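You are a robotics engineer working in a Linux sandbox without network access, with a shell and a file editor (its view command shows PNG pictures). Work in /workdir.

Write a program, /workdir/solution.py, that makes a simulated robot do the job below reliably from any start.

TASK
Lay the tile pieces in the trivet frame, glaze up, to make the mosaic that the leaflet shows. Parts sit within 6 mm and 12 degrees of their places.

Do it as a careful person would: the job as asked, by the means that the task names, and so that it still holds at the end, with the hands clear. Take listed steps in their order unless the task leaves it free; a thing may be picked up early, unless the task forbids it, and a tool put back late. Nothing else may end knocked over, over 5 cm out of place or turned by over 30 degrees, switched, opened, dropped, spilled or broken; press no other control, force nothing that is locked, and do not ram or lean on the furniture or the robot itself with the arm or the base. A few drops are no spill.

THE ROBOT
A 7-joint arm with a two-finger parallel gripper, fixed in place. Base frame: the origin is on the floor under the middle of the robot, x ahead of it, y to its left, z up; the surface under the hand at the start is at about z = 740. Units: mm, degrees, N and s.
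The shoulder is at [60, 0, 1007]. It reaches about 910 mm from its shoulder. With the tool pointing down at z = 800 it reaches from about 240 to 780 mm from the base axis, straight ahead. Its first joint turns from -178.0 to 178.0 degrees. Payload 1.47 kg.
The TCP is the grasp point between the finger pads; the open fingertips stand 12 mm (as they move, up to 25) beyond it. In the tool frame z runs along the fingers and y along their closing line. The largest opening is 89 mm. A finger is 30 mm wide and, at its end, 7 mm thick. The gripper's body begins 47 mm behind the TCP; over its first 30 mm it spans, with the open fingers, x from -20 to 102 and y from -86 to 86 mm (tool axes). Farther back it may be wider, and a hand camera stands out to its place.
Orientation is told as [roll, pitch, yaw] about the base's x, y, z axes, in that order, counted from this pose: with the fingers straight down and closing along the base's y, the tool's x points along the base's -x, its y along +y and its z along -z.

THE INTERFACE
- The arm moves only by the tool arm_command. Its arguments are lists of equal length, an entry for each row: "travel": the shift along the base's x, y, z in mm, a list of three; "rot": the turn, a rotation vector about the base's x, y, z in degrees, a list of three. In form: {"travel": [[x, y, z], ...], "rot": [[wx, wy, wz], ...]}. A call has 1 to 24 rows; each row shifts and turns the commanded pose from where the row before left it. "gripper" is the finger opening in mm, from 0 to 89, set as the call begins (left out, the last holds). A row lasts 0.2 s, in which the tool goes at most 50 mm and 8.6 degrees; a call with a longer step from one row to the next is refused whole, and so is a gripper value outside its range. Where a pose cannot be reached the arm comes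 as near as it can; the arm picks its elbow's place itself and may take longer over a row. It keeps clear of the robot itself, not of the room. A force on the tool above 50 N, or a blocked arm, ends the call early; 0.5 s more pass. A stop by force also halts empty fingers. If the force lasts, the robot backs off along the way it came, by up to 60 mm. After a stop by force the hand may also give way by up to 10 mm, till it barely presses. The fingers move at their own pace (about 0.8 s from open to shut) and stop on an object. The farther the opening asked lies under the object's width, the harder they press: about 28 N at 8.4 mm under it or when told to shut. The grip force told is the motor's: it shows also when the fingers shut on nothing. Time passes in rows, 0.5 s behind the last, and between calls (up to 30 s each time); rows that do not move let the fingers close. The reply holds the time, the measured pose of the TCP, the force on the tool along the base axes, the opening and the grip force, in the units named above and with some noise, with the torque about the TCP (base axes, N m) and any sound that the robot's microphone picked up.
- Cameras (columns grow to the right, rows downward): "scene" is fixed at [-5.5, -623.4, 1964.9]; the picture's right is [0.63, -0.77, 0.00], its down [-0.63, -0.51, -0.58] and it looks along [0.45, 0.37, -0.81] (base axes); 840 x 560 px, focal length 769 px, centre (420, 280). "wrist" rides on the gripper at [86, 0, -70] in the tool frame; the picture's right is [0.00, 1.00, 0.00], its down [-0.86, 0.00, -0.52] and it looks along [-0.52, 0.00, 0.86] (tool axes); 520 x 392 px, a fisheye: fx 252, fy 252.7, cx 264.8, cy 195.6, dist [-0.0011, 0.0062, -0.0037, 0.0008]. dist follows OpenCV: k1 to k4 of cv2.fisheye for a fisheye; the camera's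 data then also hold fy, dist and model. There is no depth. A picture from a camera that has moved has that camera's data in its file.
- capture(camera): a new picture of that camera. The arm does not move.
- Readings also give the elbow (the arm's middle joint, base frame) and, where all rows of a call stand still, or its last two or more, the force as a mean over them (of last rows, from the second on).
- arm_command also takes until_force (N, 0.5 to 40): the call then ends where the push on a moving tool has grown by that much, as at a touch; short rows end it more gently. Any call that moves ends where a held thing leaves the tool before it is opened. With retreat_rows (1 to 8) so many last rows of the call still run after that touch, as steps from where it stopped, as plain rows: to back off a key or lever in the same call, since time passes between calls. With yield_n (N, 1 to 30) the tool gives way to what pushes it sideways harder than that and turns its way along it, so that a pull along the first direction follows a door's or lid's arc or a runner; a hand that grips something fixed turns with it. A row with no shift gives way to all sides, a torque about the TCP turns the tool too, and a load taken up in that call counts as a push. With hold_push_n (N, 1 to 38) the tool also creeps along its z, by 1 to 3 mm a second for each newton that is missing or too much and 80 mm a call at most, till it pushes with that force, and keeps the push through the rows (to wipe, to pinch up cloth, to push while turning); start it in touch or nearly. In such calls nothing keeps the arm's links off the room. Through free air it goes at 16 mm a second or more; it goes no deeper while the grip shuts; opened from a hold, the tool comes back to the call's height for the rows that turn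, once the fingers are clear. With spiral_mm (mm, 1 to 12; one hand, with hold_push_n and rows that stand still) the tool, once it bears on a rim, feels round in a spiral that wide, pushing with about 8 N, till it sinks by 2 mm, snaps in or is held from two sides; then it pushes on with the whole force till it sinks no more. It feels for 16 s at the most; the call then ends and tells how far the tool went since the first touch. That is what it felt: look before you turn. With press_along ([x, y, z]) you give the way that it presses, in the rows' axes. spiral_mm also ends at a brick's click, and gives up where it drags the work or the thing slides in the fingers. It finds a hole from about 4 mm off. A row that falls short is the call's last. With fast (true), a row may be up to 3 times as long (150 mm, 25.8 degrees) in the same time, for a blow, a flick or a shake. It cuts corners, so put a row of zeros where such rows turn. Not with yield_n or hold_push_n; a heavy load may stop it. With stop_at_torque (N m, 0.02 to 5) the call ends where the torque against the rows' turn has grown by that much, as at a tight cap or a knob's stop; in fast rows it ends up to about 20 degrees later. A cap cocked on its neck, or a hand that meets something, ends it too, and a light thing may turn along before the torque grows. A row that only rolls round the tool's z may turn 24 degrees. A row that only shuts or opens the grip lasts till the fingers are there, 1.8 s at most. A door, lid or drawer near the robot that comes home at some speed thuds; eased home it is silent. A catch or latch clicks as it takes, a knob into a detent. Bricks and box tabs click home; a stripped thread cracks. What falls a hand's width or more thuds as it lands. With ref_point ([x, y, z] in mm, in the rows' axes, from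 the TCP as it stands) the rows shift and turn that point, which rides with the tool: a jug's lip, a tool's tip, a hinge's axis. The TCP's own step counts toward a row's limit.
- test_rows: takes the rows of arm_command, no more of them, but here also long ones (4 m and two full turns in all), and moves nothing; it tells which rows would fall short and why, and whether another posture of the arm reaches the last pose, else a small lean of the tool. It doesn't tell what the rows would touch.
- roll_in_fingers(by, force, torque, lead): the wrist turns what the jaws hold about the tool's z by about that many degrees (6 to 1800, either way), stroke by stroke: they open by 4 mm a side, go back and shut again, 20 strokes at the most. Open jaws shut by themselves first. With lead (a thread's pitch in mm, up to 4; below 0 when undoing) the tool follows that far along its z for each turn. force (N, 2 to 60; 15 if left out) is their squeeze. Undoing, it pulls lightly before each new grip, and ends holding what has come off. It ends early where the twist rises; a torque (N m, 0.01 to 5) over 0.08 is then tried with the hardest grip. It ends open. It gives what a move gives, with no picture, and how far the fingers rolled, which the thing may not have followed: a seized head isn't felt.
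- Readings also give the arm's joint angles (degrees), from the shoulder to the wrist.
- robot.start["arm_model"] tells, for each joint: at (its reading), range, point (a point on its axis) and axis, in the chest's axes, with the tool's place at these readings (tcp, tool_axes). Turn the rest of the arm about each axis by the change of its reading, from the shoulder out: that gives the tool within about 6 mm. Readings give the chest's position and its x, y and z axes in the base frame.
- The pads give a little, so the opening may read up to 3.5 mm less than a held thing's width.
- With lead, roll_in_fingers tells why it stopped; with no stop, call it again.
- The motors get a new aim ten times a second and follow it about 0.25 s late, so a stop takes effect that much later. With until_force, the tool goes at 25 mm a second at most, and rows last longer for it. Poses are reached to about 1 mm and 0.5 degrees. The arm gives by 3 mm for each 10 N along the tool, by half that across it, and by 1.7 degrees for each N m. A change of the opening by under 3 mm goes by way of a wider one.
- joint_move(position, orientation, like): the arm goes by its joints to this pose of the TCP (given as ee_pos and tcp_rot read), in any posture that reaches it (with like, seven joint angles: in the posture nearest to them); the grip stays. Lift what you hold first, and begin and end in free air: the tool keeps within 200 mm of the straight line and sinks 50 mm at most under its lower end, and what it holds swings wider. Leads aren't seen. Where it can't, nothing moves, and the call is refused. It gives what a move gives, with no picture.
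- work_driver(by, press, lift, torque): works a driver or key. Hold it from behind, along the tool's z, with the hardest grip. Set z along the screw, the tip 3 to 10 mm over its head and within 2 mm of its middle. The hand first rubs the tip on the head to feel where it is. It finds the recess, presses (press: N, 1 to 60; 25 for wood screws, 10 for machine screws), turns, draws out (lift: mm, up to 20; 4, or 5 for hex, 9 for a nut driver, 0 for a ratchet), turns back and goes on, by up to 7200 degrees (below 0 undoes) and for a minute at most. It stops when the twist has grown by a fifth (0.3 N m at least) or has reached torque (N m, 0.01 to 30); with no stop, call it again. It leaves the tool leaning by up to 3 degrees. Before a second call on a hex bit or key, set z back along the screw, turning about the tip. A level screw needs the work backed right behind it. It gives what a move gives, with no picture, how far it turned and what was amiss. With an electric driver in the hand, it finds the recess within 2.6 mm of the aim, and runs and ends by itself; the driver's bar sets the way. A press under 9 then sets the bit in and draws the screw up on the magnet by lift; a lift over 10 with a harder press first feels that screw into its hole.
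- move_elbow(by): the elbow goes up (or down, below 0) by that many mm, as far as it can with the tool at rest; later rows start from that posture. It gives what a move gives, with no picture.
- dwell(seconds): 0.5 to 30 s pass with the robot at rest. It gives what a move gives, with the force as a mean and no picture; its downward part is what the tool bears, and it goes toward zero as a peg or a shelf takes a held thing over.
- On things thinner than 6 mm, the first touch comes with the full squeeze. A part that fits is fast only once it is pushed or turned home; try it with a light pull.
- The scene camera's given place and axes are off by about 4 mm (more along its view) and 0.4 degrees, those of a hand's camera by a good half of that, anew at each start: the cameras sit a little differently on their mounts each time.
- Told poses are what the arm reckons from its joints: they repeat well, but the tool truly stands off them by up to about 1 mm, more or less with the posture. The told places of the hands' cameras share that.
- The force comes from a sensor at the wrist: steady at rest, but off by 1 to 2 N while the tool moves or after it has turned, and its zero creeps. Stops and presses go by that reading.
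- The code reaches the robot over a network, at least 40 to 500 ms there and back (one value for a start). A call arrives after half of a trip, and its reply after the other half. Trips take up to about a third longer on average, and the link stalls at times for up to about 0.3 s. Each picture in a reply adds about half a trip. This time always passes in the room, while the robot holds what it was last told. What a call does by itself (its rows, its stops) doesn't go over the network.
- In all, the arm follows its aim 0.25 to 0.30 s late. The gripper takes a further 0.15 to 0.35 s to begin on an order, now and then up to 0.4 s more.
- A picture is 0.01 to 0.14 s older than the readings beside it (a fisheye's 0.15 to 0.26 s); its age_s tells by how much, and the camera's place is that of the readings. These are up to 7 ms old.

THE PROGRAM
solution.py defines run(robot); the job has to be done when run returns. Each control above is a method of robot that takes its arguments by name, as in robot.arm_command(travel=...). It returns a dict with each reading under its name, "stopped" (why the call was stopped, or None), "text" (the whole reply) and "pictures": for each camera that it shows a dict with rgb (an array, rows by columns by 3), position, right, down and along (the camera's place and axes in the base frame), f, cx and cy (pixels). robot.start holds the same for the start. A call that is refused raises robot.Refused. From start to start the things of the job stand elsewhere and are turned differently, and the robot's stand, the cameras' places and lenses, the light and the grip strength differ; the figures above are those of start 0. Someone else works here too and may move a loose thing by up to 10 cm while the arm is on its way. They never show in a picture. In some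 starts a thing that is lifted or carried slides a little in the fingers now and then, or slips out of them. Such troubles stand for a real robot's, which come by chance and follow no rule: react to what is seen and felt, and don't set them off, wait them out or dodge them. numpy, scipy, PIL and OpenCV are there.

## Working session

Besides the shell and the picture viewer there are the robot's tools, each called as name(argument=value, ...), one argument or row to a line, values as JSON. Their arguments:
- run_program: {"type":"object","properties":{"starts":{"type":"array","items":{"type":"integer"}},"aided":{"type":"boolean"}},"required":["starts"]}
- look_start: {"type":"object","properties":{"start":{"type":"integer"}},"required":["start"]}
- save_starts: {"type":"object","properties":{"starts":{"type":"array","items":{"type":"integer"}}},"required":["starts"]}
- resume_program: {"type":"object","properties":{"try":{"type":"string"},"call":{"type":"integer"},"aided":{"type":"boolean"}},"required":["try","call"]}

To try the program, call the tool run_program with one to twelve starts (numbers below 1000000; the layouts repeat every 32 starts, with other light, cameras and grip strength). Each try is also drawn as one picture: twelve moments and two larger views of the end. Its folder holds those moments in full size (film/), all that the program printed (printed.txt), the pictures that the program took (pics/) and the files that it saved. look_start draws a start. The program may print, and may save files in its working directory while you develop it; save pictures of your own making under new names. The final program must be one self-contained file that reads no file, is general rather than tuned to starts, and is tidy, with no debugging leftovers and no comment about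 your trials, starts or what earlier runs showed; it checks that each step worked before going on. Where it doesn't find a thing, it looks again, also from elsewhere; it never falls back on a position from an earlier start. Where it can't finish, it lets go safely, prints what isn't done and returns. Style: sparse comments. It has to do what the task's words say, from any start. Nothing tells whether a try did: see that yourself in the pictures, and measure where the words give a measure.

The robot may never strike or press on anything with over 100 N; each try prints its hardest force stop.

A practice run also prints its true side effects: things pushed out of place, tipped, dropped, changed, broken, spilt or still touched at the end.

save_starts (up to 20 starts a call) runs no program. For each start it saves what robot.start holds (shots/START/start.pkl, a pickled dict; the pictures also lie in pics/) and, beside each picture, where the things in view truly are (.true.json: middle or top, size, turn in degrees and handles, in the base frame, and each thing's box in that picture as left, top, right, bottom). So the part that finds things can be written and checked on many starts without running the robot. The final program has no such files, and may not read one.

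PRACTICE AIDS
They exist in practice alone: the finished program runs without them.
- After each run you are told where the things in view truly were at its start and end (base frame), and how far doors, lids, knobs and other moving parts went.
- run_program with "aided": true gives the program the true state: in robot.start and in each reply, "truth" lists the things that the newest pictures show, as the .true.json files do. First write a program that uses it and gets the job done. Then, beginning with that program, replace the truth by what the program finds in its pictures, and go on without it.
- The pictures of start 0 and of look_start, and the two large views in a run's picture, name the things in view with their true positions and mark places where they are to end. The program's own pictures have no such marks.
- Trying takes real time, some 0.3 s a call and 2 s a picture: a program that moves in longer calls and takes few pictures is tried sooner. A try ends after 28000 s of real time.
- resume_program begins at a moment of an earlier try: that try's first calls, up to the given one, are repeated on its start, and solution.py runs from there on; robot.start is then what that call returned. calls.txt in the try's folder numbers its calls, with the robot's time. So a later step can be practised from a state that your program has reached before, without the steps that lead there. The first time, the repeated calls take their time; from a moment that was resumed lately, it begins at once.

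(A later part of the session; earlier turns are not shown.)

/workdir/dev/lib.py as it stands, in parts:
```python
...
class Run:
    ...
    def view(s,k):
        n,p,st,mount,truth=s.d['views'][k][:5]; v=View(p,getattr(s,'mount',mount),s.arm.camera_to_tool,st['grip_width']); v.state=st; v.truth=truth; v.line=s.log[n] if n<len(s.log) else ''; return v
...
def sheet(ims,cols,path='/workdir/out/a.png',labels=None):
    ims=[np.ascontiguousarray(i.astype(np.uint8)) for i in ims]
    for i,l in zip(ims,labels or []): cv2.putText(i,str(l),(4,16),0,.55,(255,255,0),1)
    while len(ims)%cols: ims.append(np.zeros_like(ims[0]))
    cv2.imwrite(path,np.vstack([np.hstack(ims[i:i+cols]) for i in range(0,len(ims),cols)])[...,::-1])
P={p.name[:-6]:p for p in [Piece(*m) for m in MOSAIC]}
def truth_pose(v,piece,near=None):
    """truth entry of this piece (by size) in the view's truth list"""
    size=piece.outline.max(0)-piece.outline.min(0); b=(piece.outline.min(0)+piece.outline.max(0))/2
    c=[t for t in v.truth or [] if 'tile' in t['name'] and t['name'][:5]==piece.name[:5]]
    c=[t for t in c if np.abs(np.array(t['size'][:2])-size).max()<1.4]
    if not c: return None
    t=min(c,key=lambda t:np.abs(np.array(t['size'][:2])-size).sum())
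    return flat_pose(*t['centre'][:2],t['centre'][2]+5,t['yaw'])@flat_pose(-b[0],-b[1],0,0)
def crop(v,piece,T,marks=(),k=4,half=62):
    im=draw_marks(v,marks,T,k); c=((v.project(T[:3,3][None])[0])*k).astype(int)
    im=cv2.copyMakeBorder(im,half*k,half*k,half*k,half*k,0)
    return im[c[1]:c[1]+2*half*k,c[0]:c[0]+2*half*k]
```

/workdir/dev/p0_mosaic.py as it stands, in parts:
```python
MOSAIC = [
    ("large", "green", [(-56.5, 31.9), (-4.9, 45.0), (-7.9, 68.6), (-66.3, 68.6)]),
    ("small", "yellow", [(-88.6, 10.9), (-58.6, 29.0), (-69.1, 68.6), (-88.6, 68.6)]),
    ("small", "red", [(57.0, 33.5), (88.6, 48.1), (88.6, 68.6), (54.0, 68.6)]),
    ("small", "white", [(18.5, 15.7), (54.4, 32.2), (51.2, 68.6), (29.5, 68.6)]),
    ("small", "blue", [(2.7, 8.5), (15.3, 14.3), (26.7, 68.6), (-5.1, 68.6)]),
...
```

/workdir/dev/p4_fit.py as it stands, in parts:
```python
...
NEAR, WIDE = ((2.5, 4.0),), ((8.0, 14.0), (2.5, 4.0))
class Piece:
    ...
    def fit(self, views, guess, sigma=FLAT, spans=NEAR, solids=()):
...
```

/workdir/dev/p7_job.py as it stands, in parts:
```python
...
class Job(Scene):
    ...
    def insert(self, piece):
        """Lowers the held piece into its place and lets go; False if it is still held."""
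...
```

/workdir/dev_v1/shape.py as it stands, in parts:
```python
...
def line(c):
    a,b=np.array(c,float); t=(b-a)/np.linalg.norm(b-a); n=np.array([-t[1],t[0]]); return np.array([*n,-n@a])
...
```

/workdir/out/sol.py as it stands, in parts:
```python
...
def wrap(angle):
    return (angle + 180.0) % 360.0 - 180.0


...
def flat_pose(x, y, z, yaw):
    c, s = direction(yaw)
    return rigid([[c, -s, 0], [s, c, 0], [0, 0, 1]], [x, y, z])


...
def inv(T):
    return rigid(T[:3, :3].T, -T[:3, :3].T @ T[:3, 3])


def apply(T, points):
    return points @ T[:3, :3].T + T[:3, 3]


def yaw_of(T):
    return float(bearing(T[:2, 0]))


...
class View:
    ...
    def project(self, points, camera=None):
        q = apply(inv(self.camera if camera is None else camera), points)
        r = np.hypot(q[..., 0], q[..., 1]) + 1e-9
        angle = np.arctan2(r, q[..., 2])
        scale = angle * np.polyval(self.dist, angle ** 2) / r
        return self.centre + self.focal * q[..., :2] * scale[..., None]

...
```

```bash
cd /workdir && grep -v '#view\|settle' runs/009_start9/log.txt | sed -n '100,260p' | cut -c1-200
```

```text
  seat large yellow piece 0.96 [-1.57 -0.12] 0.18 free 0.96 0.28 0.81 off 1.97
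RESULT large yellow piece None 347.40
large teal piece
  hover [464.59 92.01 766.66 -3.74 0.00] 56.84 True 0.00 fit 1.00 True [0.72 0.00]
  there [0.44 0.16 0.04 0.04 0.20]
  grip 0.36 27.70 [0.34 0.26 0.14 -0.16 0.10] [-0.10 -0.10 0.20]
  held 0.96 0.80 [0.34 -0.52 -0.14] 0.07 free 0.98 0.87 [-0.20 -0.21 -0.40] 1.72
  held 1.00 0.82 [0.20 0.01 -0.21] -0.20 free 1.00 0.90 [0.13 0.05 -0.15] 1.68
  frame 0.96 201 [-0.38 0.01] 0.02 0.09
  down [0.50 0.00] 0.00 lift 5.30  [0.06 0.28 5.44] 0.33 [0.20 0.10 -0.20]
  frame 0.96 195 [0.16 0.20] -0.03 0.04
  seat large teal piece 0.85 [-0.46 -1.19] 0.53 free 0.77 0.08 5.17 off 1.56
  examine 7 [0.86 657.03 -19.78 761.67 1.06]
  frame 0.76 267 [0.14 -0.19] 0.20 0.01
large teal piece
  nudge [-0.72 -0.05 0.20] True [0.50 -0.09 -0.35 -0.04 0.20] [-1.40 0.40 5.90]
  frame 0.86 320 [-0.24 -0.09] -0.30 0.04
  seat large teal piece 0.88 [0.01 -1.16] 0.76 free 0.88 0.87 0.77 off 1.92
RESULT large teal piece None 401.20
large red piece
  hover [573.24 353.72 768.19 -67.16 -5.00] 47.60 True 0.36 fit 1.00 True [1.42 0.12]
  there [0.04 0.32 -0.09 -0.32 0.10]
  grip -0.10 26.60 [0.44 -0.48 0.21 -0.32 0.10] [0.20 0.00 0.60]
  held 0.86 0.75 [0.38 -0.21 -0.09] 0.21 free 0.91 0.77 [0.08 0.19 -0.17] 0.88
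  held 0.79 0.69 [0.05 0.01 -0.04] -0.01 free 0.86 0.73 [0.06 -0.02 0.13] 0.70
  frame 0.98 193 [0.24 -0.04] -0.09 0.04
  down [0.50 0.50] 0.00 lift 6.30  [0.05 -0.18 6.48] 0.04 [0.00 0.30 -0.50]
  frame 1.00 151 [-0.27 0.14] -0.34 0.15
  seat large red piece 0.89 [-0.29 0.07] -0.57 free 0.91 0.17 0.57 off 1.27
RESULT large red piece None 430.70
large orange piece
  hover [593.37 266.35 767.91 -70.98 0.00] 48.89 True 0.00 fit 1.00 True [0.52 0.25]
  there [-0.30 -0.18 -0.21 -0.07 0.10]
  grip 0.01 28.40 [-0.30 -0.18 -0.11 -0.07 0.10] [0.00 0.00 0.20]
  held 0.88 0.74 [-0.56 -0.05 -0.09] 0.12 free 0.95 0.86 [0.98 -1.04 2.22] 3.03
  held 0.91 0.80 [0.21 -0.07 -0.04] -0.04 free 0.95 0.86 [-0.61 -0.16 -0.78] 1.53
  frame 0.91 315 [0.49 -0.04] 0.13 0.09
  down [0.75 -0.25] -0.50 lift 8.30  [-1.06 0.39 8.60] 0.05 [0.20 -0.20 -0.10]
  frame 0.97 332 [-0.01 0.17] 0.09 0.02
  seat large orange piece 0.87 [-0.50 3.48] -1.14 free 0.87 0.65 0.89 off 4.75
  examine 3 [1.00 620.93 60.16 761.10 0.26]
  frame 0.93 387 [-0.11 -0.23] 0.06 0.02
large orange piece
  nudge [3.44 0.46 0.06] True [4.48 0.71 -0.65 -0.18 0.00] [-1.60 -0.20 5.60]
  frame 0.97 340 [-0.02 0.00] -0.04 0.01
  seat large orange piece 0.84 [0.13 -0.98] -1.13 free 0.84 0.72 0.70 off 1.49
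RESULT large orange piece None 482.90
small orange piece
  hover [456.54 431.37 767.41 174.16 0.00] 52.32 True 2.00 fit 1.00 True [0.99 0.01]
  there [0.75 0.19 0.29 0.06 -0.10]
  grip 0.08 26.10 [0.45 0.09 0.69 0.05 -0.20] [0.20 0.60 1.10]
  held 0.98 0.83 [1.00 -0.26 -0.03] 0.46 free 1.00 0.83 [0.19 0.10 -0.44] 1.19
  held 0.82 0.71 [0.19 -0.00 -0.05] 0.12 free 0.95 0.84 [0.12 -0.60 -1.20] 3.44
  frame 0.97 228 [-0.11 0.10] -0.00 0.02
  down [0.25 1.75] 0.00 lift 4.50  [-0.21 0.56 4.39] 0.00 [0.10 -0.30 -0.30]
  frame 0.95 185 [-0.08 0.01] 0.01 0.01
  seat small orange piece 0.86 [-0.06 0.90] 0.31 free 0.82 -1.88 5.93 off 1.09
  examine 5 [0.94 605.24 -22.38 761.85 0.39]
  frame 0.79 356 [-0.24 -0.20] 0.09 0.03
small orange piece
  nudge [0.56 -0.36 0.09] True [1.63 0.30 -0.45 0.32 -0.10] [-2.30 0.30 5.30]
  frame 0.93 305 [0.39 0.12] -0.12 0.01
  seat small orange piece 0.76 [0.03 -0.43] 1.06 free 0.77 2.68 2.19 off 2.39
  examine 5 [0.91 606.71 -22.54 762.65 3.86]
  frame 0.79 354 [-0.51 0.13] 0.10 0.04
small orange piece
  nudge [-0.91 -0.11 -1.40] True [1.28 0.21 -1.75 0.20 -0.20] [0.40 1.00 5.80]
  frame 0.90 319 [0.63 -0.01] -0.47 0.01
  seat small orange piece 0.82 [-0.38 -2.44] 0.75 free 0.84 3.16 5.26 off 4.41
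  examine 6 [0.89 608.16 -23.24 762.63 3.28]
  frame 0.92 307 [0.13 -0.34] -0.13 0.06
small orange piece
  nudge [-2.61 -0.22 -1.62] True [-0.75 -0.79 -1.74 -0.32 0.00] [1.70 0.40 6.00]
  frame 0.90 323 [-0.55 0.12] 0.03 0.09
  seat small orange piece 0.78 [0.79 -2.86] 0.87 free 0.75 1.22 4.21 off 4.87
  examine 5 [0.95 608.37 -22.83 761.21 2.15]
  frame 0.92 304 [0.28 -0.06] -0.09 0.12
small orange piece
  hover [610.10 -21.58 776.44 -58.20 0.00] 70.34 False 9.54 fit 0.93 True [0.24 0.03]
  there [-0.16 -0.29 -0.34 -0.13 0.10]
  grip -10.44 3.10 [1.84 -0.79 5.06 -0.23 0.20] [-1.80 -0.20 7.70]
  TROUBLE the fingers shut on nothing
  examine 5 [0.94 613.09 -21.73 761.62 2.44]
  frame 0.67 315 [0.18 0.18] 0.11 0.03
small orange piece
  nudge [-7.21 -1.89 0.11] True [-4.33 -0.74 -0.55 0.49 0.30] [2.20 0.90 6.40]
  frame 0.76 313 [-0.14 0.03] 0.02 0.15
  seat small orange piece 0.69 [0.20 -1.89] 0.75 free 0.89 2.98 2.88 off 4.06
  examine 5 [0.91 607.94 -23.64 762.61 4.48]
  frame 0.61 348 [-0.06 0.22] 0.13 0.11
small orange piece
  hover [607.72 -14.09 781.99 -108.80 0.00] 52.27 False 6.08 fit 0.88 True [0.16 0.28]
  there [0.30 -0.26 0.14 0.08 0.20]
  grip -11.47 1.00 [0.80 0.04 3.04 -0.02 0.00] [-1.60 1.00 4.50]
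  TROUBLE the fingers shut on nothing
  examine 5 [0.97 611.83 -24.06 761.53 2.73]
  frame 0.65 308 [0.14 -0.12] 0.09 0.07
small orange piece
  nudge [-5.55 0.58 0.09] True [-1.63 -0.16 -0.45 -0.13 0.30] [2.00 -0.30 6.90]
  frame 0.77 318 [0.18 -0.33] -0.29 0.07
  seat small orange piece 0.89 [-0.40 -2.45] 0.05 free 0.76 3.36 1.64 off 4.66
  examine 5 [0.97 609.20 -24.09 762.86 5.56]
  frame 0.65 304 [0.02 0.35] 0.26 0.03
small orange piece
  hover [609.00 -14.56 782.14 71.05 0.00] 52.27 False 6.08 fit 0.70 True [0.80 0.83]
  there [-0.17 -0.58 0.68 -0.08 -0.30]
  grip -10.97 0.70 [0.23 0.02 2.48 -0.08 -0.30] [-1.20 0.40 3.20]
  TROUBLE the fingers shut on nothing
RESULT small orange piece the fingers shut on nothing 682.30
large blue piece
  hover [740.88 -219.59 766.23 63.74 0.00] 59.19 True 0.00 fit 1.00 True [0.47 0.26]
  there [0.15 0.18 0.67 -0.10 0.30]
  grip -0.09 27.70 [0.05 0.28 0.47 -0.10 0.30] [0.00 -0.10 0.30]
  held 1.00 0.82 [0.83 -0.50 -0.04] -0.16 free 0.95 0.88 [-0.19 -0.32 -0.59] 1.88
  held 0.79 0.68 [0.08 0.05 -0.03] -0.56 free 0.98 0.88 [-0.59 -0.11 -1.19] 3.24
  frame 0.67 318 [-0.29 -0.22] 0.07 0.04
  down [0.00 0.50] 0.00 lift 4.70 stopped in row 5: the force on [1.18 -0.14 11.42] 0.19 [-0.60 0.00 0.60]
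  held 0.86 0.70 [0.17 0.04 -0.06] -0.11 free 1.00 0.88 [-0.48 -0.09 -0.93] 2.60
  frame 0.66 317 [0.29 -0.00] -0.05 0.01
  down [0.00 0.50] 0.00 lift 4.70 stopped in row 5: the force on [-0.40 0.03 11.60] 0.29 [0.20 0.10 0.60]
  held 0.81 0.68 [0.07 0.07 -0.10] -0.00 free 1.00 0.87 [-0.63 -0.06 -1.11] 2.85
  frame 0.67 311 [-0.31 0.03] 0.01 0.00
  down [1.00 0.00] 0.00 lift 4.70 stopped in row 5: the force on [-0.21 -0.44 11.55] -0.01 [-0.10 -0.20 0.40]
  held 0.86 0.72 [0.01 -0.02 -0.00] -0.11 free 1.00 0.88 [-0.64 -0.08 -1.11] 2.82
  frame 0.66 317 [0.03 0.18] -0.02 0.03
  down [-1.00 0.00] 0.00 lift 4.70 stopped in row 5: the force on [0.70 0.06 11.59] -0.10 [0.00 -0.30 0.90]
  held 0.86 0.73 [-0.07 -0.03 0.04] 0.01 free 0.95 0.85 [-0.70 -0.04 -1.24] 2.64
  frame 0.69 319 [0.25 -0.49] -0.26 0.03
  down [-0.50 1.50] 0.00 lift 4.70 stopped in row 5: the force on [1.02 -0.29 11.89] -0.13 [-0.50 -0.40 0.70]
  frame 0.72 243 [0.19 0.41] -0.06 0.08
  seat large blue piece 0.71 [-3.11 3.79] -0.43 free 0.76 5.00 7.45 off 3.84
  examine 5 [0.89 585.60 16.71 766.79 21.33]
  frame 0.66 385 [-0.55 0.00] 0.02 0.16
large blue piece
  nudge [4.53 1.82 -5.64] True [4.45 0.96 -0.50 -0.14 0.10] [-2.00 -1.10 5.30]
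  frame 0.71 367 [0.07 0.52] -0.13 0.23
  seat large blue piece 0.48 [-0.54 -1.13] -1.12 free 1.00 6.34 15.29 off 1.57
  examine 7 [0.89 590.31 18.10 766.77 15.06]
  frame 0.66 374 [0.11 -0.21] 0.12 0.26
large blue piece
  nudge [0.12 0.29 -5.51] True [0.55 0.49 -0.48 -0.11 -0.50] [-1.10 -0.20 6.10]
  frame 0.70 371 [-0.35 -0.22] -0.16 0.03
  seat large blue piece 0.74 [-0.37 -1.03] -0.62 free 0.97 1.00 3.75 off 2.18
  examine 7 [0.95 592.18 18.07 762.20 5.20]
  frame 0.70 376 [0.38 -0.06] 0.15 0.07
large blue piece
  nudge [-2.04 0.32 -0.91] True [1.57 0.19 -1.41 -0.17 0.40] [1.10 -1.70 6.50]
  frame 0.73 238 [0.23 -0.15] -0.16 0.01
  seat large blue piece 0.69 [-1.13 -2.20] -0.79 free 0.81 1.15 2.30 off 3.39
RESULT large blue piece None 826.50
small green piece
  hover [498.11 -56.79 768.41 -12.34 0.00] 44.92 True 0.12 fit 1.00 True [0.65 0.20]
  there [-0.00 0.18 0.39 0.24 0.00]
  grip -0.12 27.00 [0.10 0.18 0.59 0.24 0.00] [0.00 0.00 0.50]
  held 0.76 0.66 [-0.23 -0.11 -0.02] 0.56 free 0.97 0.85 [-0.61 0.32 -1.06] 2.70
  held 0.97 0.78 [0.17 -0.09 0.01] -0.12 free 0.97 0.87 [-0.42 0.04 -0.57] 1.89
  frame 0.73 342 [-0.18 -0.04] -0.06 0.08
  down [0.75 0.50] 0.00 lift 4.70  [-0.27 0.31 4.16] 0.12 [-0.10 -0.10 -0.20]
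  frame 0.79 282 [0.15 0.13] 0.06 0.12
  seat small green piece 0.80 [0.82 0.06] 1.85 free 0.75 1.04 2.99 off 1.14
RESULT small green piece None 850.90
```

```bash
cd /workdir && grep -v '#view\|settle' runs/009_start9/log.txt | sed -n '260,330p' | cut -c1-200; cat > /tmp/a.py <<'E'
import sys; sys.path.insert(0,'/workdir/dev')
from lib import *
r=Run('009'); F=r.d['frame']
for k in range(len(r)):
    v=r.view(k)
    if v.truth is None: continue
    fr=[t for t in v.truth if 'frame' in t['name'] or 'trivet' in t['name']]
    if not fr: continue
    FT=flat_pose(*fr[0]['centre'][:2],740,fr[0]['yaw'])
    if abs(wrap(yaw_of(FT)-yaw_of(F)))>90: FT=FT@flat_pose(0,0,0,180)
    out=[]
    for n in ('small orange','large blue'):
        T=truth_pose(v,P[n])
        if T is None: out.append('-'); continue
        d=inv(P[n].place)@inv(FT)@T
        out.append('%5.1f %5.1f %5.1f %5.1f'%(*d[:3,3],yaw_of(d)))
    if k>95: print(k,'%.0f'%v.state['time'],np.round(FT[:2,3],1),round(yaw_of(FT),1),' | '.join(out),v.line[:50])
E
python /tmp/a.py; python - <<'E'
import sys; sys.path.insert(0,'/workdir/dev')
from lib import *
r=Run('009'); print(r.view(100).truth[:3])
E
```

```text
RESULT small green piece None 850.90
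  frame 0.74 467 [-0.27 -0.14] 0.27 0.13
  seat large green piece 0.88 [-0.06 -0.08] 0.44 free 0.98 1.37 4.15 off 1.31
  seat small yellow piece 0.80 [-0.22 -0.15] -2.91 free 0.86 -1.45 6.56 off 1.92
  seat small red piece 0.88 [1.43 -2.03] -0.06 free 0.84 -1.54 7.09 off 1.84
  seat small white piece 0.85 [1.19 -1.24] -0.16 free 0.85 -0.25 0.46 off 1.97
  seat small blue piece 0.83 [0.14 0.06] 1.64 free 0.70 2.33 6.20 off 1.30
  seat large white piece 1.00 [-0.05 -0.22] -2.16 free 0.77 4.64 8.28 off 2.00
  seat small teal piece 0.89 [-0.20 -0.34] -1.92 free 0.78 1.15 4.05 off 1.79
  seat large yellow piece 0.99 [-1.06 -0.42] -1.40 free 0.99 -0.09 0.21 off 3.77
  seat large teal piece 0.82 [-0.46 -4.10] -0.05 free 0.93 -0.83 3.08 off 5.56
  seat large red piece 0.67 [-0.10 -0.12] -0.60 free 0.76 1.76 1.93 off 1.42
  seat large orange piece 0.91 [0.04 -0.20] -1.11 free 0.80 2.28 6.10 off 1.64
  seat large blue piece 0.77 [0.79 -0.18] -0.64 free 0.77 0.20 2.95 off 3.36
  seat small green piece 0.68 [-0.15 -0.24] 1.92 free 0.73 2.76 3.28 off 1.37
  examine 11 [0.97 697.09 87.14 764.60 5.28]
  frame 0.73 175 [-0.20 0.15] -0.12 0.07
  frame 0.72 180 [0.82 -0.29] -0.00 0.03
  seat large green piece 0.88 [0.65 0.81] 0.24 free 0.92 -0.08 7.72 off 1.74
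  examine 7 [0.94 682.98 127.57 761.21 0.77]
  frame 0.79 145 [-0.40 0.04] 0.10 0.26
  frame 0.75 155 [0.02 -0.46] -0.20 0.51
  seat small yellow piece 0.93 [-0.07 0.08] -2.89 free 0.84 3.84 6.11 off 2.28
  examine 6 [1.00 699.53 -17.89 761.67 1.83]
  frame 0.63 150 [-0.53 0.70] -0.10 0.24
  frame 0.75 150 [0.63 -0.20] 0.02 0.13
  seat small red piece 0.93 [-0.45 -0.20] -0.16 free 0.95 5.62 6.08 off 2.24
  examine 3 [0.88 686.64 40.81 762.02 0.98]
  frame 0.71 188 [-0.29 -0.32] -0.12 0.03
  frame 0.76 169 [-0.31 -0.15] -0.36 0.16
  seat small blue piece 0.83 [-0.25 0.31] 0.90 free 0.82 3.26 0.56 off 1.92
  examine 7 [0.98 658.98 77.46 761.36 0.74]
  frame 0.73 201 [0.43 0.73] 0.04 0.17
  frame 0.67 188 [0.24 -0.12] -0.09 0.07
  seat large white piece 1.00 [-0.02 -0.04] -2.10 free 0.77 7.99 3.39 off 1.94
  examine 8 [1.00 637.76 120.03 760.95 1.46]
  frame 0.77 154 [-0.20 0.18] 0.46 0.17
  frame 0.77 168 [-0.56 0.03] 0.32 0.02
  seat small teal piece 1.00 [0.44 0.08] -1.47 free 0.88 4.33 6.73 off 1.28
  examine 7 [0.95 661.40 -20.13 761.32 0.35]
  frame 0.71 165 [0.41 -0.14] 0.30 0.16
  frame 0.67 167 [0.05 -0.02] -0.13 0.16
  seat large teal piece 0.85 [-0.01 -0.12] -0.17 free 0.92 2.93 4.98 off 5.44
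  examine 5 [0.92 595.14 112.48 761.98 0.35]
  frame 0.76 147 [0.18 -0.33] 0.19 0.07
  frame 0.81 166 [-0.60 0.34] 0.09 0.05
  seat large red piece 0.86 [-0.15 0.06] 0.34 free 0.91 0.17 3.71 off 2.15
  examine 7 [0.98 625.46 61.08 761.71 0.35]
  frame 0.75 183 [0.19 0.22] 0.38 0.01
  frame 0.78 170 [0.64 -0.11] 0.04 0.12
  seat large orange piece 0.83 [-0.20 -0.30] -1.12 free 0.94 4.00 5.41 off 1.35
  examine 8 [0.98 606.23 -22.73 761.78 2.32]
  frame 0.85 146 [-0.64 -0.17] -0.14 0.13
  frame 0.85 123 [0.02 -0.04] 0.27 0.02
  seat small orange piece 0.92 [-0.23 0.11] -1.94 free 0.91 -0.74 3.70 off 2.89
  examine 9 [0.82 693.63 92.71 764.92 0.97]
  frame 0.78 143 [0.43 -0.05] -0.03 0.01
  frame 0.73 179 [0.04 -0.32] -0.09 0.03
  seat small green piece 0.72 [0.10 -1.92] 15.38 free 0.66 1.23 1.12 off 115.77
96 581 [643.  51.] -89.0   0.3   4.3   0.0   1.0 | 242.8 148.7 -12.0  50.0   examine 5 [0.95 608.37 -22.83 761.21 2.15]
97 584 [643.  51.] -89.0   0.3   4.3   0.0   1.0 | 242.8 148.7 -12.0  50.0   examine 5 [0.95 608.37 -22.83 761.21 2.15]
98 588 [643.  51.] -89.0   0.3   4.3   0.0   1.0 | 242.8 148.7 -12.0  50.0   hover [610.10 -21.58 776.44 -58.20 0.00] 70.34 F
99 603 [643.  51.] -89.0  -1.6   9.3   0.0  -0.0 | 242.8 148.7 -12.0  50.0   examine 5 [0.94 613.09 -21.73 761.62 2.44]
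100 606 [643.  51.] -89.0  -1.6   9.3   0.0  -0.0 | 242.8 148.7 -12.0  50.0   examine 5 [0.94 613.09 -21.73 761.62 2.44]
101 620 [643.  51.] -89.0   0.3   4.3   0.0  -0.0 | 242.8 148.7 -12.0  50.0   frame 0.76 313 [-0.14 0.03] 0.02 0.15
102 622 [643.  51.] -89.0   0.3   4.3   0.0  -0.0 | 242.8 148.7 -12.0  50.0   frame 0.76 313 [-0.14 0.03] 0.02 0.15
103 624 [643.  51.] -89.0   0.3   4.3   0.0  -0.0 | 242.8 148.7 -12.0  50.0   examine 5 [0.91 607.94 -23.64 762.61 4.48]
104 628 [643.  51.] -89.0   0.3   4.3   0.0  -0.0 | 242.8 148.7 -12.0  50.0   examine 5 [0.91 607.94 -23.64 762.61 4.48]
105 631 [643.  51.] -89.0   0.3   4.3   0.0  -0.0 | 242.8 148.7 -12.0  50.0   hover [607.72 -14.09 781.99 -108.80 0.00] 52.27 
106 645 [643.  51.] -89.0   1.4   7.2   0.0  -0.0 | 242.8 148.7 -12.0  50.0   examine 5 [0.97 611.83 -24.06 761.53 2.73]
107 648 [643.  51.] -89.0   1.4   7.2   0.0  -0.0 | 242.8 148.7 -12.0  50.0   examine 5 [0.97 611.83 -24.06 761.53 2.73]
108 662 [643.  51.] -89.0   1.3   5.2   0.0  -0.0 | 242.8 148.7 -12.0  50.0   frame 0.77 318 [0.18 -0.33] -0.29 0.07
109 664 [643.  51.] -89.0   1.3   5.2   0.0  -0.0 | 242.8 148.7 -12.0  50.0   frame 0.77 318 [0.18 -0.33] -0.29 0.07
110 666 [643.  51.] -89.0   1.3   5.2   0.0  -0.0 | 242.8 148.7 -12.0  50.0   examine 5 [0.97 609.20 -24.09 762.86 5.56]
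111 670 [643.  51.] -89.0   1.3   5.2   0.0  -0.0 | 242.8 148.7 -12.0  50.0   examine 5 [0.97 609.20 -24.09 762.86 5.56]
112 672 [643.  51.] -89.0   1.3   5.2   0.0  -0.0 | 242.8 148.7 -12.0  50.0   hover [609.00 -14.56 782.14 71.05 0.00] 52.27 Fa
113 685 [643.  51.] -89.0  -0.7   2.2   0.0  -1.0 | 242.8 148.7 -12.0  50.0   hover [740.88 -219.59 766.23 63.74 0.00] 59.19 T
114 701 [643.  51.] -89.0  -0.7   2.2   0.0  -1.0 | 242.7 148.7  18.0  49.0   held 1.00 0.82 [0.83 -0.50 -0.04] -0.16 free 0.9
115 705 [643.  51.] -89.0  -0.7   2.2   0.0  -1.0 |   0.5  -0.0  15.0  -0.0   held 0.79 0.68 [0.08 0.05 -0.03] -0.56 free 0.98
116 715 [643.  51.] -89.0  -0.7   2.2   0.0  -1.0 |   0.5  -1.0  15.0  -0.0   held 0.86 0.70 [0.17 0.04 -0.06] -0.11 free 1.00
117 719 [643.  51.] -89.0  -0.7   2.2   0.0  -1.0 |   2.5  -1.1  14.0   1.0   held 0.81 0.68 [0.07 0.07 -0.10] -0.00 free 1.00
118 730 [643.  51.] -89.0  -0.7   2.2   0.0  -1.0 |  -1.5  -1.0  14.0   1.0   held 0.86 0.72 [0.01 -0.02 -0.00] -0.11 free 1.0
119 740 [643.  51.] -89.0  -0.7   2.2   0.0  -1.0 |   0.5  -0.1  14.0   1.0   held 0.86 0.73 [-0.07 -0.03 0.04] 0.01 free 0.95
120 752 [643.  51.] -89.0   0.3   2.2   0.0  -1.0 |   2.4  -2.1   6.0  -0.0   frame 0.72 243 [0.19 0.41] -0.06 0.08
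121 753 [643.  51.] -89.0   0.3   2.2   0.0  -1.0 |   2.4  -2.1   6.0  -0.0   frame 0.72 243 [0.19 0.41] -0.06 0.08
122 755 [643.  51.] -89.0   0.3   2.2   0.0  -1.0 |   2.4  -2.1   6.0  -0.0   examine 5 [0.89 585.60 16.71 766.79 21.33]
123 759 [643.  51.] -89.0   0.3   2.2   0.0  -1.0 |   2.4  -2.1   6.0  -0.0   examine 5 [0.89 585.60 16.71 766.79 21.33]
124 777 [643.  51.] -89.0   0.3   2.2   0.0  -1.0 |   0.4   2.0   6.0  -2.0   frame 0.71 367 [0.07 0.52] -0.13 0.23
125 779 [643.  51.] -89.0   0.3   2.2   0.0  -1.0 |   0.4   2.0   6.0  -2.0   frame 0.71 367 [0.07 0.52] -0.13 0.23
126 782 [643.  51.] -89.0   0.3   2.2   0.0  -1.0 |   0.4   2.0   6.0  -2.0   examine 7 [0.89 590.31 18.10 766.77 15.06]
127 786 [643.  51.] -89.0   0.3   2.2   0.0  -1.0 |   0.4   2.0   6.0  -2.0   examine 7 [0.89 590.31 18.10 766.77 15.06]
128 802 [643.  51.] -89.0   0.3   2.2   0.0  -1.0 |   0.5   2.0   0.0  -1.0   frame 0.70 371 [-0.35 -0.22] -0.16 0.03
129 804 [643.  51.] -89.0   0.3   2.2   0.0  -1.0 |   0.5   2.0   0.0  -1.0   frame 0.70 371 [-0.35 -0.22] -0.16 0.03
130 807 [643.  51.] -89.0   0.3   2.2   0.0  -1.0 |   0.5   2.0   0.0  -1.0   examine 7 [0.95 592.18 18.07 762.20 5.20]
131 811 [643.  51.] -89.0   0.3   2.2   0.0  -1.0 |   0.5   2.0   0.0  -1.0   examine 7 [0.95 592.18 18.07 762.20 5.20]
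132 825 [643.  51.] -89.0   0.3   2.2   0.0  -1.0 |   0.5   3.0   0.0  -1.0   frame 0.73 238 [0.23 -0.15] -0.16 0.01
133 826 [643.  51.] -89.0   0.3   2.2   0.0  -1.0 |   0.5   3.0   0.0  -1.0   frame 0.73 238 [0.23 -0.15] -0.16 0.01
134 828 [643.  51.] -89.0   0.3   2.2   0.0  -1.0 |   0.5   3.0   0.0  -1.0   hover [498.11 -56.79 768.41 -12.34 0.00] 44.92 T
135 839 [643.  51.] -89.0   0.3   2.2   0.0  -1.0 |   0.5   3.0   0.0  -1.0   held 0.76 0.66 [-0.23 -0.11 -0.02] 0.56 free 0.9
136 842 [643.  51.] -89.0   0.3   2.2   0.0  -1.0 |   0.5   3.0   0.0  -1.0   held 0.97 0.78 [0.17 -0.09 0.01] -0.12 free 0.97
137 849 [643.  51.] -89.0   0.3   2.2   0.0  -1.0 |   0.5   3.0   0.0  -1.0   frame 0.79 282 [0.15 0.13] 0.06 0.12
138 851 [643.  51.] -89.0   0.3   2.2   0.0  -1.0 |   0.5   3.0   0.0  -1.0   frame 0.79 282 [0.15 0.13] 0.06 0.12
139 853 [643.  51.] -89.0   0.3   2.2   0.0  -1.0 |   0.5   3.0   0.0  -1.0   frame 0.74 467 [-0.27 -0.14] 0.27 0.13
140 857 [643.  51.] -89.0   0.3   2.2   0.0  -1.0 |   0.5   3.0   0.0  -1.0   frame 0.74 467 [-0.27 -0.14] 0.27 0.13
141 859 [643.  51.] -89.0   0.3   2.2   0.0  -1.0 |   0.5   3.0   0.0  -1.0   examine 11 [0.97 697.09 87.14 764.60 5.28]
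142 862 [643.  51.] -89.0   0.3   2.2   0.0  -1.0 |   0.5   3.0   0.0  -1.0   examine 11 [0.97 697.09 87.14 764.60 5.28]
143 862 [643.  51.] -89.0   0.3   2.2   0.0  -1.0 |   0.5   3.0   0.0  -1.0   frame 0.72 180 [0.82 -0.29] -0.00 0.03
144 864 [643.  51.] -89.0   0.3   2.2   0.0  -1.0 |   0.5   3.0   0.0  -1.0   frame 0.72 180 [0.82 -0.29] -0.00 0.03
145 865 [643.  51.] -89.0   0.3   2.2   0.0  -1.0 |   0.5   3.0   0.0  -1.0   examine 7 [0.94 682.98 127.57 761.21 0.77]
146 868 [643.  51.] -89.0   0.3   2.2   0.0  -1.0 |   0.5   3.0   0.0  -1.0   examine 7 [0.94 682.98 127.57 761.21 0.77]
147 868 [643.  51.] -89.0   0.3   2.2   0.0  -1.0 |   0.5   3.0   0.0  -1.0   frame 0.75 155 [0.02 -0.46] -0.20 0.51
148 870 [643.  51.] -89.0   0.3   2.2   0.0  -1.0 |   0.5   3.0   0.0  -1.0   frame 0.75 155 [0.02 -0.46] -0.20 0.51
149 872 [643.  51.] -89.0   0.3   2.2   0.0  -1.0 |   0.5   3.0   0.0  -1.0   examine 6 [1.00 699.53 -17.89 761.67 1.83]
150 875 [643.  51.] -89.0   0.3   2.2   0.0  -1.0 |   0.5   3.0   0.0  -1.0   examine 6 [1.00 699.53 -17.89 761.67 1.83]
151 875 [643.  51.] -89.0   0.3   2.2   0.0  -1.0 |   0.5   3.0   0.0  -1.0   frame 0.75 150 [0.63 -0.20] 0.02 0.13
152 877 [643.  51.] -89.0   0.3   2.2   0.0  -1.0 |   0.5   3.0   0.0  -1.0   frame 0.75 150 [0.63 -0.20] 0.02 0.13
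153 878 [643.  51.] -89.0   0.3   2.2   0.0  -1.0 |   0.5   3.0   0.0  -1.0   examine 3 [0.88 686.64 40.81 762.02 0.98]
154 881 [643.  51.] -89.0   0.3   2.2   0.0  -1.0 |   0.5   3.0   0.0  -1.0   examine 3 [0.88 686.64 40.81 762.02 0.98]
155 881 [643.  51.] -89.0   0.3   2.2   0.0  -1.0 |   0.5   3.0   0.0  -1.0   frame 0.76 169 [-0.31 -0.15] -0.36 0.16
156 884 [643.  51.] -89.0   0.3   2.2   0.0  -1.0 |   0.5   3.0   0.0  -1.0   frame 0.76 169 [-0.31 -0.15] -0.36 0.16
157 885 [643.  51.] -89.0   0.3   2.2   0.0  -1.0 |   0.5   3.0   0.0  -1.0   examine 7 [0.98 658.98 77.46 761.36 0.74]
158 888 [643.  51.] -89.0   0.3   2.2   0.0  -1.0 |   0.5   3.0   0.0  -1.0   examine 7 [0.98 658.98 77.46 761.36 0.74]
159 888 [643.  51.] -89.0   0.3   2.2   0.0  -1.0 |   0.5   3.0   0.0  -1.0   frame 0.67 188 [0.24 -0.12] -0.09 0.07
160 890 [643.  51.] -89.0   0.3   2.2   0.0  -1.0 |   0.5   3.0   0.0  -1.0   frame 0.67 188 [0.24 -0.12] -0.09 0.07
161 891 [643.  51.] -89.0   0.3   2.2   0.0  -1.0 |   0.5   3.0   0.0  -1.0   examine 8 [1.00 637.76 120.03 760.95 1.46]
162 895 [643.  51.] -89.0   0.3   2.2   0.0  -1.0 |   0.5   3.0   0.0  -1.0   examine 8 [1.00 637.76 120.03 760.95 1.46]
163 895 [643.  51.] -89.0   0.3   2.2   0.0  -1.0 |   0.5   3.0   0.0  -1.0   frame 0.77 168 [-0.56 0.03] 0.32 0.02
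164 896 [643.  51.] -89.0   0.3   2.2   0.0  -1.0 |   0.5   3.0   0.0  -1.0   frame 0.77 168 [-0.56 0.03] 0.32 0.02
165 898 [643.  51.] -89.0   0.3   2.2   0.0  -1.0 |   0.5   3.0   0.0  -1.0   examine 7 [0.95 661.40 -20.13 761.32 0.35]
166 901 [643.  51.] -89.0   0.3   2.2   0.0  -1.0 |   0.5   3.0   0.0  -1.0   examine 7 [0.95 661.40 -20.13 761.32 0.35]
167 901 [643.  51.] -89.0   0.3   2.2   0.0  -1.0 |   0.5   3.0   0.0  -1.0   frame 0.67 167 [0.05 -0.02] -0.13 0.16
168 903 [643.  51.] -89.0   0.3   2.2   0.0  -1.0 |   0.5   3.0   0.0  -1.0   frame 0.67 167 [0.05 -0.02] -0.13 0.16
169 905 [643.  51.] -89.0   0.3   2.2   0.0  -1.0 |   0.5   3.0   0.0  -1.0   examine 5 [0.92 595.14 112.48 761.98 0.35]
170 908 [643.  51.] -89.0   0.3   2.2   0.0  -1.0 |   0.5   3.0   0.0  -1.0   examine 5 [0.92 595.14 112.48 761.98 0.35]
171 908 [643.  51.] -89.0   0.3   2.2   0.0  -1.0 |   0.5   3.0   0.0  -1.0   frame 0.81 166 [-0.60 0.34] 0.09 0.05
172 910 [643.  51.] -89.0   0.3   2.2   0.0  -1.0 |   0.5   3.0   0.0  -1.0   frame 0.81 166 [-0.60 0.34] 0.09 0.05
173 911 [643.  51.] -89.0   0.3   2.2   0.0  -1.0 |   0.5   3.0   0.0  -1.0   examine 7 [0.98 625.46 61.08 761.71 0.35]
174 914 [643.  51.] -89.0   0.3   2.2   0.0  -1.0 |   0.5   3.0   0.0  -1.0   examine 7 [0.98 625.46 61.08 761.71 0.35]
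175 914 [643.  51.] -89.0   0.3   2.2   0.0  -1.0 |   0.5   3.0   0.0  -1.0   frame 0.78 170 [0.64 -0.11] 0.04 0.12
176 916 [643.  51.] -89.0   0.3   2.2   0.0  -1.0 |   0.5   3.0   0.0  -1.0   frame 0.78 170 [0.64 -0.11] 0.04 0.12
177 918 [643.  51.] -89.0   0.3   2.2   0.0  -1.0 |   0.5   3.0   0.0  -1.0   examine 8 [0.98 606.23 -22.73 761.78 2.32]
178 921 [643.  51.] -89.0   0.3   2.2   0.0  -1.0 |   0.5   3.0   0.0  -1.0   examine 8 [0.98 606.23 -22.73 761.78 2.32]
179 921 [643.  51.] -89.0   0.3   2.2   0.0  -1.0 |   0.5   3.0   0.0  -1.0   frame 0.85 123 [0.02 -0.04] 0.27 0.02
180 925 [643.  51.] -89.0   0.3   2.2   0.0  -1.0 |   0.5   3.0   0.0  -1.0   frame 0.85 123 [0.02 -0.04] 0.27 0.02
181 927 [643.  51.] -89.0   0.3   2.2   0.0  -1.0 |   0.5   3.0   0.0  -1.0   examine 9 [0.82 693.63 92.71 764.92 0.97]
182 930 [643.  51.] -89.0   0.3   2.2   0.0  -1.0 |   0.5   3.0   0.0  -1.0   examine 9 [0.82 693.63 92.71 764.92 0.97]
183 930 [643.  51.] -89.0   0.3   2.2   0.0  -1.0 |   0.5   3.0   0.0  -1.0   frame 0.73 179 [0.04 -0.32] -0.09 0.03
184 936 [643.  51.] -89.0   0.3   2.2   0.0  -1.0 |   0.5   3.0   0.0  -1.0   frame 0.73 179 [0.04 -0.32] -0.09 0.03
[{'name': 'trivet frame', 'centre': [643.0, 51.0, 749.0], 'size': [196.0, 156.0, 17.0], 'yaw': -89.0, 'tilt': 0, 'foot_top_z': [740.0, 757.0]}, {'name': 'small tile piece', 'centre': [697.0, -18.0, 757.0], 'size': [35.0, 35.0, 10.0], 'yaw': -89.0, 'tilt': 0, 'foot_top_z': [752.0, 762.0]}, {'name': 'small tile piece', 'centre': [687.0, 16.0, 757.0], 'size': [36.0, 53.0, 10.0], 'yaw': -89.0, 'tilt': 0, 'foot_top_z': [752.0, 762.0]}]
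```

```bash
cd /workdir && cat > /tmp/a.py <<'E'
import sys; sys.path.insert(0,'/workdir/dev')
from lib import *
r=Run('009'); F=r.d['frame']
ks=[137,138,139,140]
ims=[]
for k in ks:
    v=r.view(k); c=v.project(apply(F,np.array([[0,0,22.]])))[0].astype(int)
    ims.append(cv2.resize(v.rgb,None,fx=1.6,fy=1.6,interpolation=cv2.INTER_CUBIC))
sheet(ims,2,labels=ks)
for k in range(len(r)):
    v=r.view(k)
    if 'held' in v.line:
        t=[t for t in v.truth if 'tile' in t['name'] and t['centre'][2]>762]
        print(k,[(x['tilt'],x['foot_top_z']) for x in t], np.round(v.tool[2,3],1), v.line[:110])
E
python /tmp/a.py
```

```text
11 [(0, [770.0, 780.0])] 799.2   held 0.90 0.73 [0.01 -0.36 -0.02] 0.48 free 0.92 0.82 [0.29 0.69 -0.77] 1.67
12 [(3, [765.0, 779.0])] 797.3   held 0.69 0.61 [0.47 -0.38 0.15] -1.67 free 1.00 0.88 [0.24 -0.91 -1.83] 2.30
20 [(0, [769.0, 780.0])] 799.3   held 0.84 0.70 [0.45 0.09 -0.02] -0.79 free 0.90 0.77 [-0.46 0.45 -1.16] 1.93
21 [(0, [768.0, 778.0])] 797.6   held 0.90 0.75 [0.07 -0.01 -0.01] 0.39 free 0.94 0.77 [-0.27 0.01 -0.45] 0.76
25 [(0, [770.0, 780.0])] 799.8   held 0.79 0.65 [0.51 0.25 -0.05] 0.97 free 1.00 0.87 [-0.15 0.12 -0.42] 2.70
26 [(0, [768.0, 778.0])] 797.8   held 1.00 0.79 [0.19 0.07 0.00] 0.10 free 1.00 0.87 [0.22 -0.39 -0.51] 2.53
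30 [(0, [769.0, 780.0])] 798.1   held 1.00 0.89 [0.22 -0.48 -0.00] -0.10 free 1.00 0.90 [-0.14 -0.18 -0.33] 0.78
31 [(0, [769.0, 779.0])] 797.2   held 1.00 0.83 [0.19 0.13 -0.05] -0.00 free 1.00 0.91 [0.05 -0.33 -0.54] 2.21
35 [(0, [770.0, 780.0])] 799.1   held 1.00 0.82 [0.14 0.70 -0.02] -0.48 free 1.00 0.86 [-0.16 0.12 -0.30] 1.30
36 [(5, [762.0, 778.0])] 796.9   held 0.72 0.57 [1.13 -0.37 0.27] -0.55 free 0.94 0.83 [-0.96 -0.84 -2.59] 3.52
40 [(0, [770.0, 780.0])] 797.3   held 0.74 0.65 [-0.09 -0.67 -0.11] 0.93 free 0.95 0.84 [-0.65 -0.29 -0.99] 2.40
41 [(0, [768.0, 778.0])] 795.3   held 0.88 0.73 [0.10 -0.02 -0.09] -0.14 free 0.93 0.83 [-0.67 -0.30 -0.94] 2.23
45 [(0, [770.0, 780.0])] 799.0   held 0.95 0.80 [0.14 -0.00 -0.04] 0.43 free 0.97 0.85 [-0.05 0.00 -0.32] 1.89
46 [(0, [767.0, 778.0])] 796.3   held 1.00 0.86 [0.14 0.00 0.08] -0.49 free 1.00 0.87 [-0.30 -0.02 -0.77] 1.16
52 [(0, [770.0, 780.0])] 799.4   held 0.82 0.74 [0.64 -0.79 -0.09] 0.05 free 0.92 0.83 [-0.24 -1.44 -2.01] 3.36
53 [(0, [769.0, 779.0])] 797.9   held 0.92 0.83 [-0.21 0.02 -0.03] -0.14 free 0.92 0.82 [0.10 0.06 0.18] 0.39
57 [(0, [770.0, 780.0])] 796.9   held 0.96 0.80 [0.34 -0.52 -0.14] 0.07 free 0.98 0.87 [-0.20 -0.21 -0.40] 1.72
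58 [(0, [769.0, 779.0])] 795.4   held 1.00 0.82 [0.20 0.01 -0.21] -0.20 free 1.00 0.90 [0.13 0.05 -0.15] 1.68
66 [(0, [770.0, 780.0])] 797.8   held 0.86 0.75 [0.38 -0.21 -0.09] 0.21 free 0.91 0.77 [0.08 0.19 -0.17] 0.88
67 [(0, [766.0, 777.0])] 794.9   held 0.79 0.69 [0.05 0.01 -0.04] -0.01 free 0.86 0.73 [0.06 -0.02 0.13] 0.70
71 [(0, [770.0, 780.0])] 797.4   held 0.88 0.74 [-0.56 -0.05 -0.09] 0.12 free 0.95 0.86 [0.98 -1.04 2.22] 3.03
72 [(3, [764.0, 776.0])] 792.9   held 0.91 0.80 [0.21 -0.07 -0.04] -0.04 free 0.95 0.86 [-0.61 -0.16 -0.78] 1.53
80 [(0, [769.0, 779.0])] 797.5   held 0.98 0.83 [1.00 -0.26 -0.03] 0.46 free 1.00 0.83 [0.19 0.10 -0.44] 1.19
81 [(0, [767.0, 777.0])] 795.6   held 0.82 0.71 [0.19 -0.00 -0.05] 0.12 free 0.95 0.84 [0.12 -0.60 -1.20] 3.44
114 [(0, [770.0, 780.0])] 796.8   held 1.00 0.82 [0.83 -0.50 -0.04] -0.16 free 0.95 0.88 [-0.19 -0.32 -0.59] 1.88
115 [(2, [766.0, 778.0])] 794.6   held 0.79 0.68 [0.08 0.05 -0.03] -0.56 free 0.98 0.88 [-0.59 -0.11 -1.19] 3.24
116 [(1, [766.0, 777.0])] 794.1   held 0.86 0.70 [0.17 0.04 -0.06] -0.11 free 1.00 0.88 [-0.48 -0.09 -0.93] 2.60
117 [(2, [766.0, 777.0])] 794.0   held 0.81 0.68 [0.07 0.07 -0.10] -0.00 free 1.00 0.87 [-0.63 -0.06 -1.11] 2.85
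118 [(2, [766.0, 777.0])] 793.9   held 0.86 0.72 [0.01 -0.02 -0.00] -0.11 free 1.00 0.88 [-0.64 -0.08 -1.11] 2.82
119 [(1, [766.0, 777.0])] 793.9   held 0.86 0.73 [-0.07 -0.03 0.04] 0.01 free 0.95 0.85 [-0.70 -0.04 -1.24] 2.64
135 [(0, [770.0, 780.0])] 799.1   held 0.76 0.66 [-0.23 -0.11 -0.02] 0.56 free 0.97 0.85 [-0.61 0.32 -1.06] 2.70
136 [(0, [769.0, 779.0])] 797.2   held 0.97 0.78 [0.17 -0.09 0.01] -0.12 free 0.97 0.87 [-0.42 0.04 -0.57] 1.89
```

View /workdir/out/a.png

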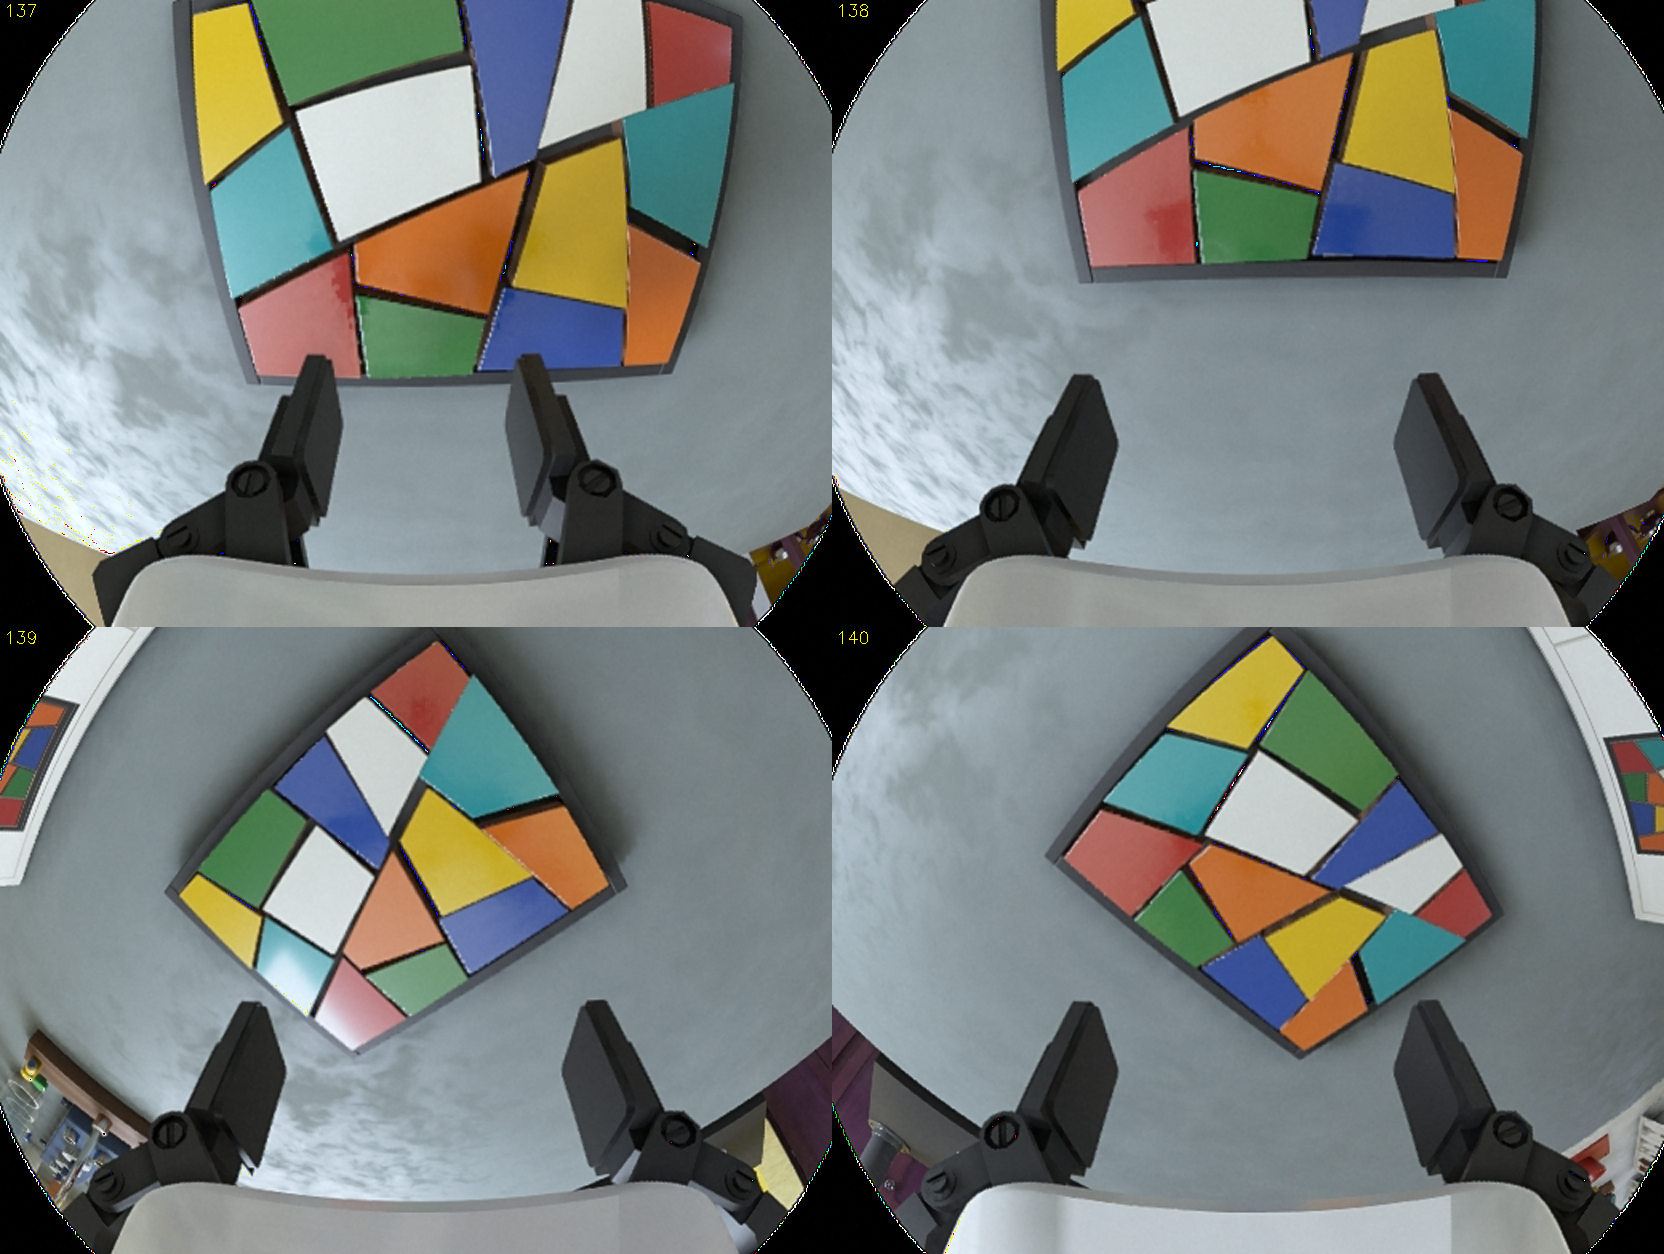

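```bash
cd /workdir && cat > /tmp/a.py <<'E'
import sys; sys.path.insert(0,'/workdir/dev')
from lib import *
r=Run('009'); F=r.d['frame']
names=[m[0]+' '+m[1] for m in MOSAIC]
held=[11,12,20,21,25,26,30,31,35,36,40,41,45,46,52,53,57,58,66,67,71,72,80,81,114,115,135,136]
ims=[];lab=[]
for i,k in enumerate(held):
    p=P[names[i//2]]; v=r.view(k)
    T=truth_pose(v,p)
    if T is None: print(k,'none'); continue
    T[2,3]+=r.d['table']-740
    f=p.fit([v],T,(30,30,0.6,0.3,0.3,30),WIDE)
    if k in (25,40,52,81,135,11,20,71,114,36,12,41): 
        ims.append(crop(v,p,f.pose,f.marks,k=3,half=85)); lab.append('%d %.2f'%(k,f.score))
sheet(ims,3,labels=lab)
E
python /tmp/a.py
```

```text
(no output)
```

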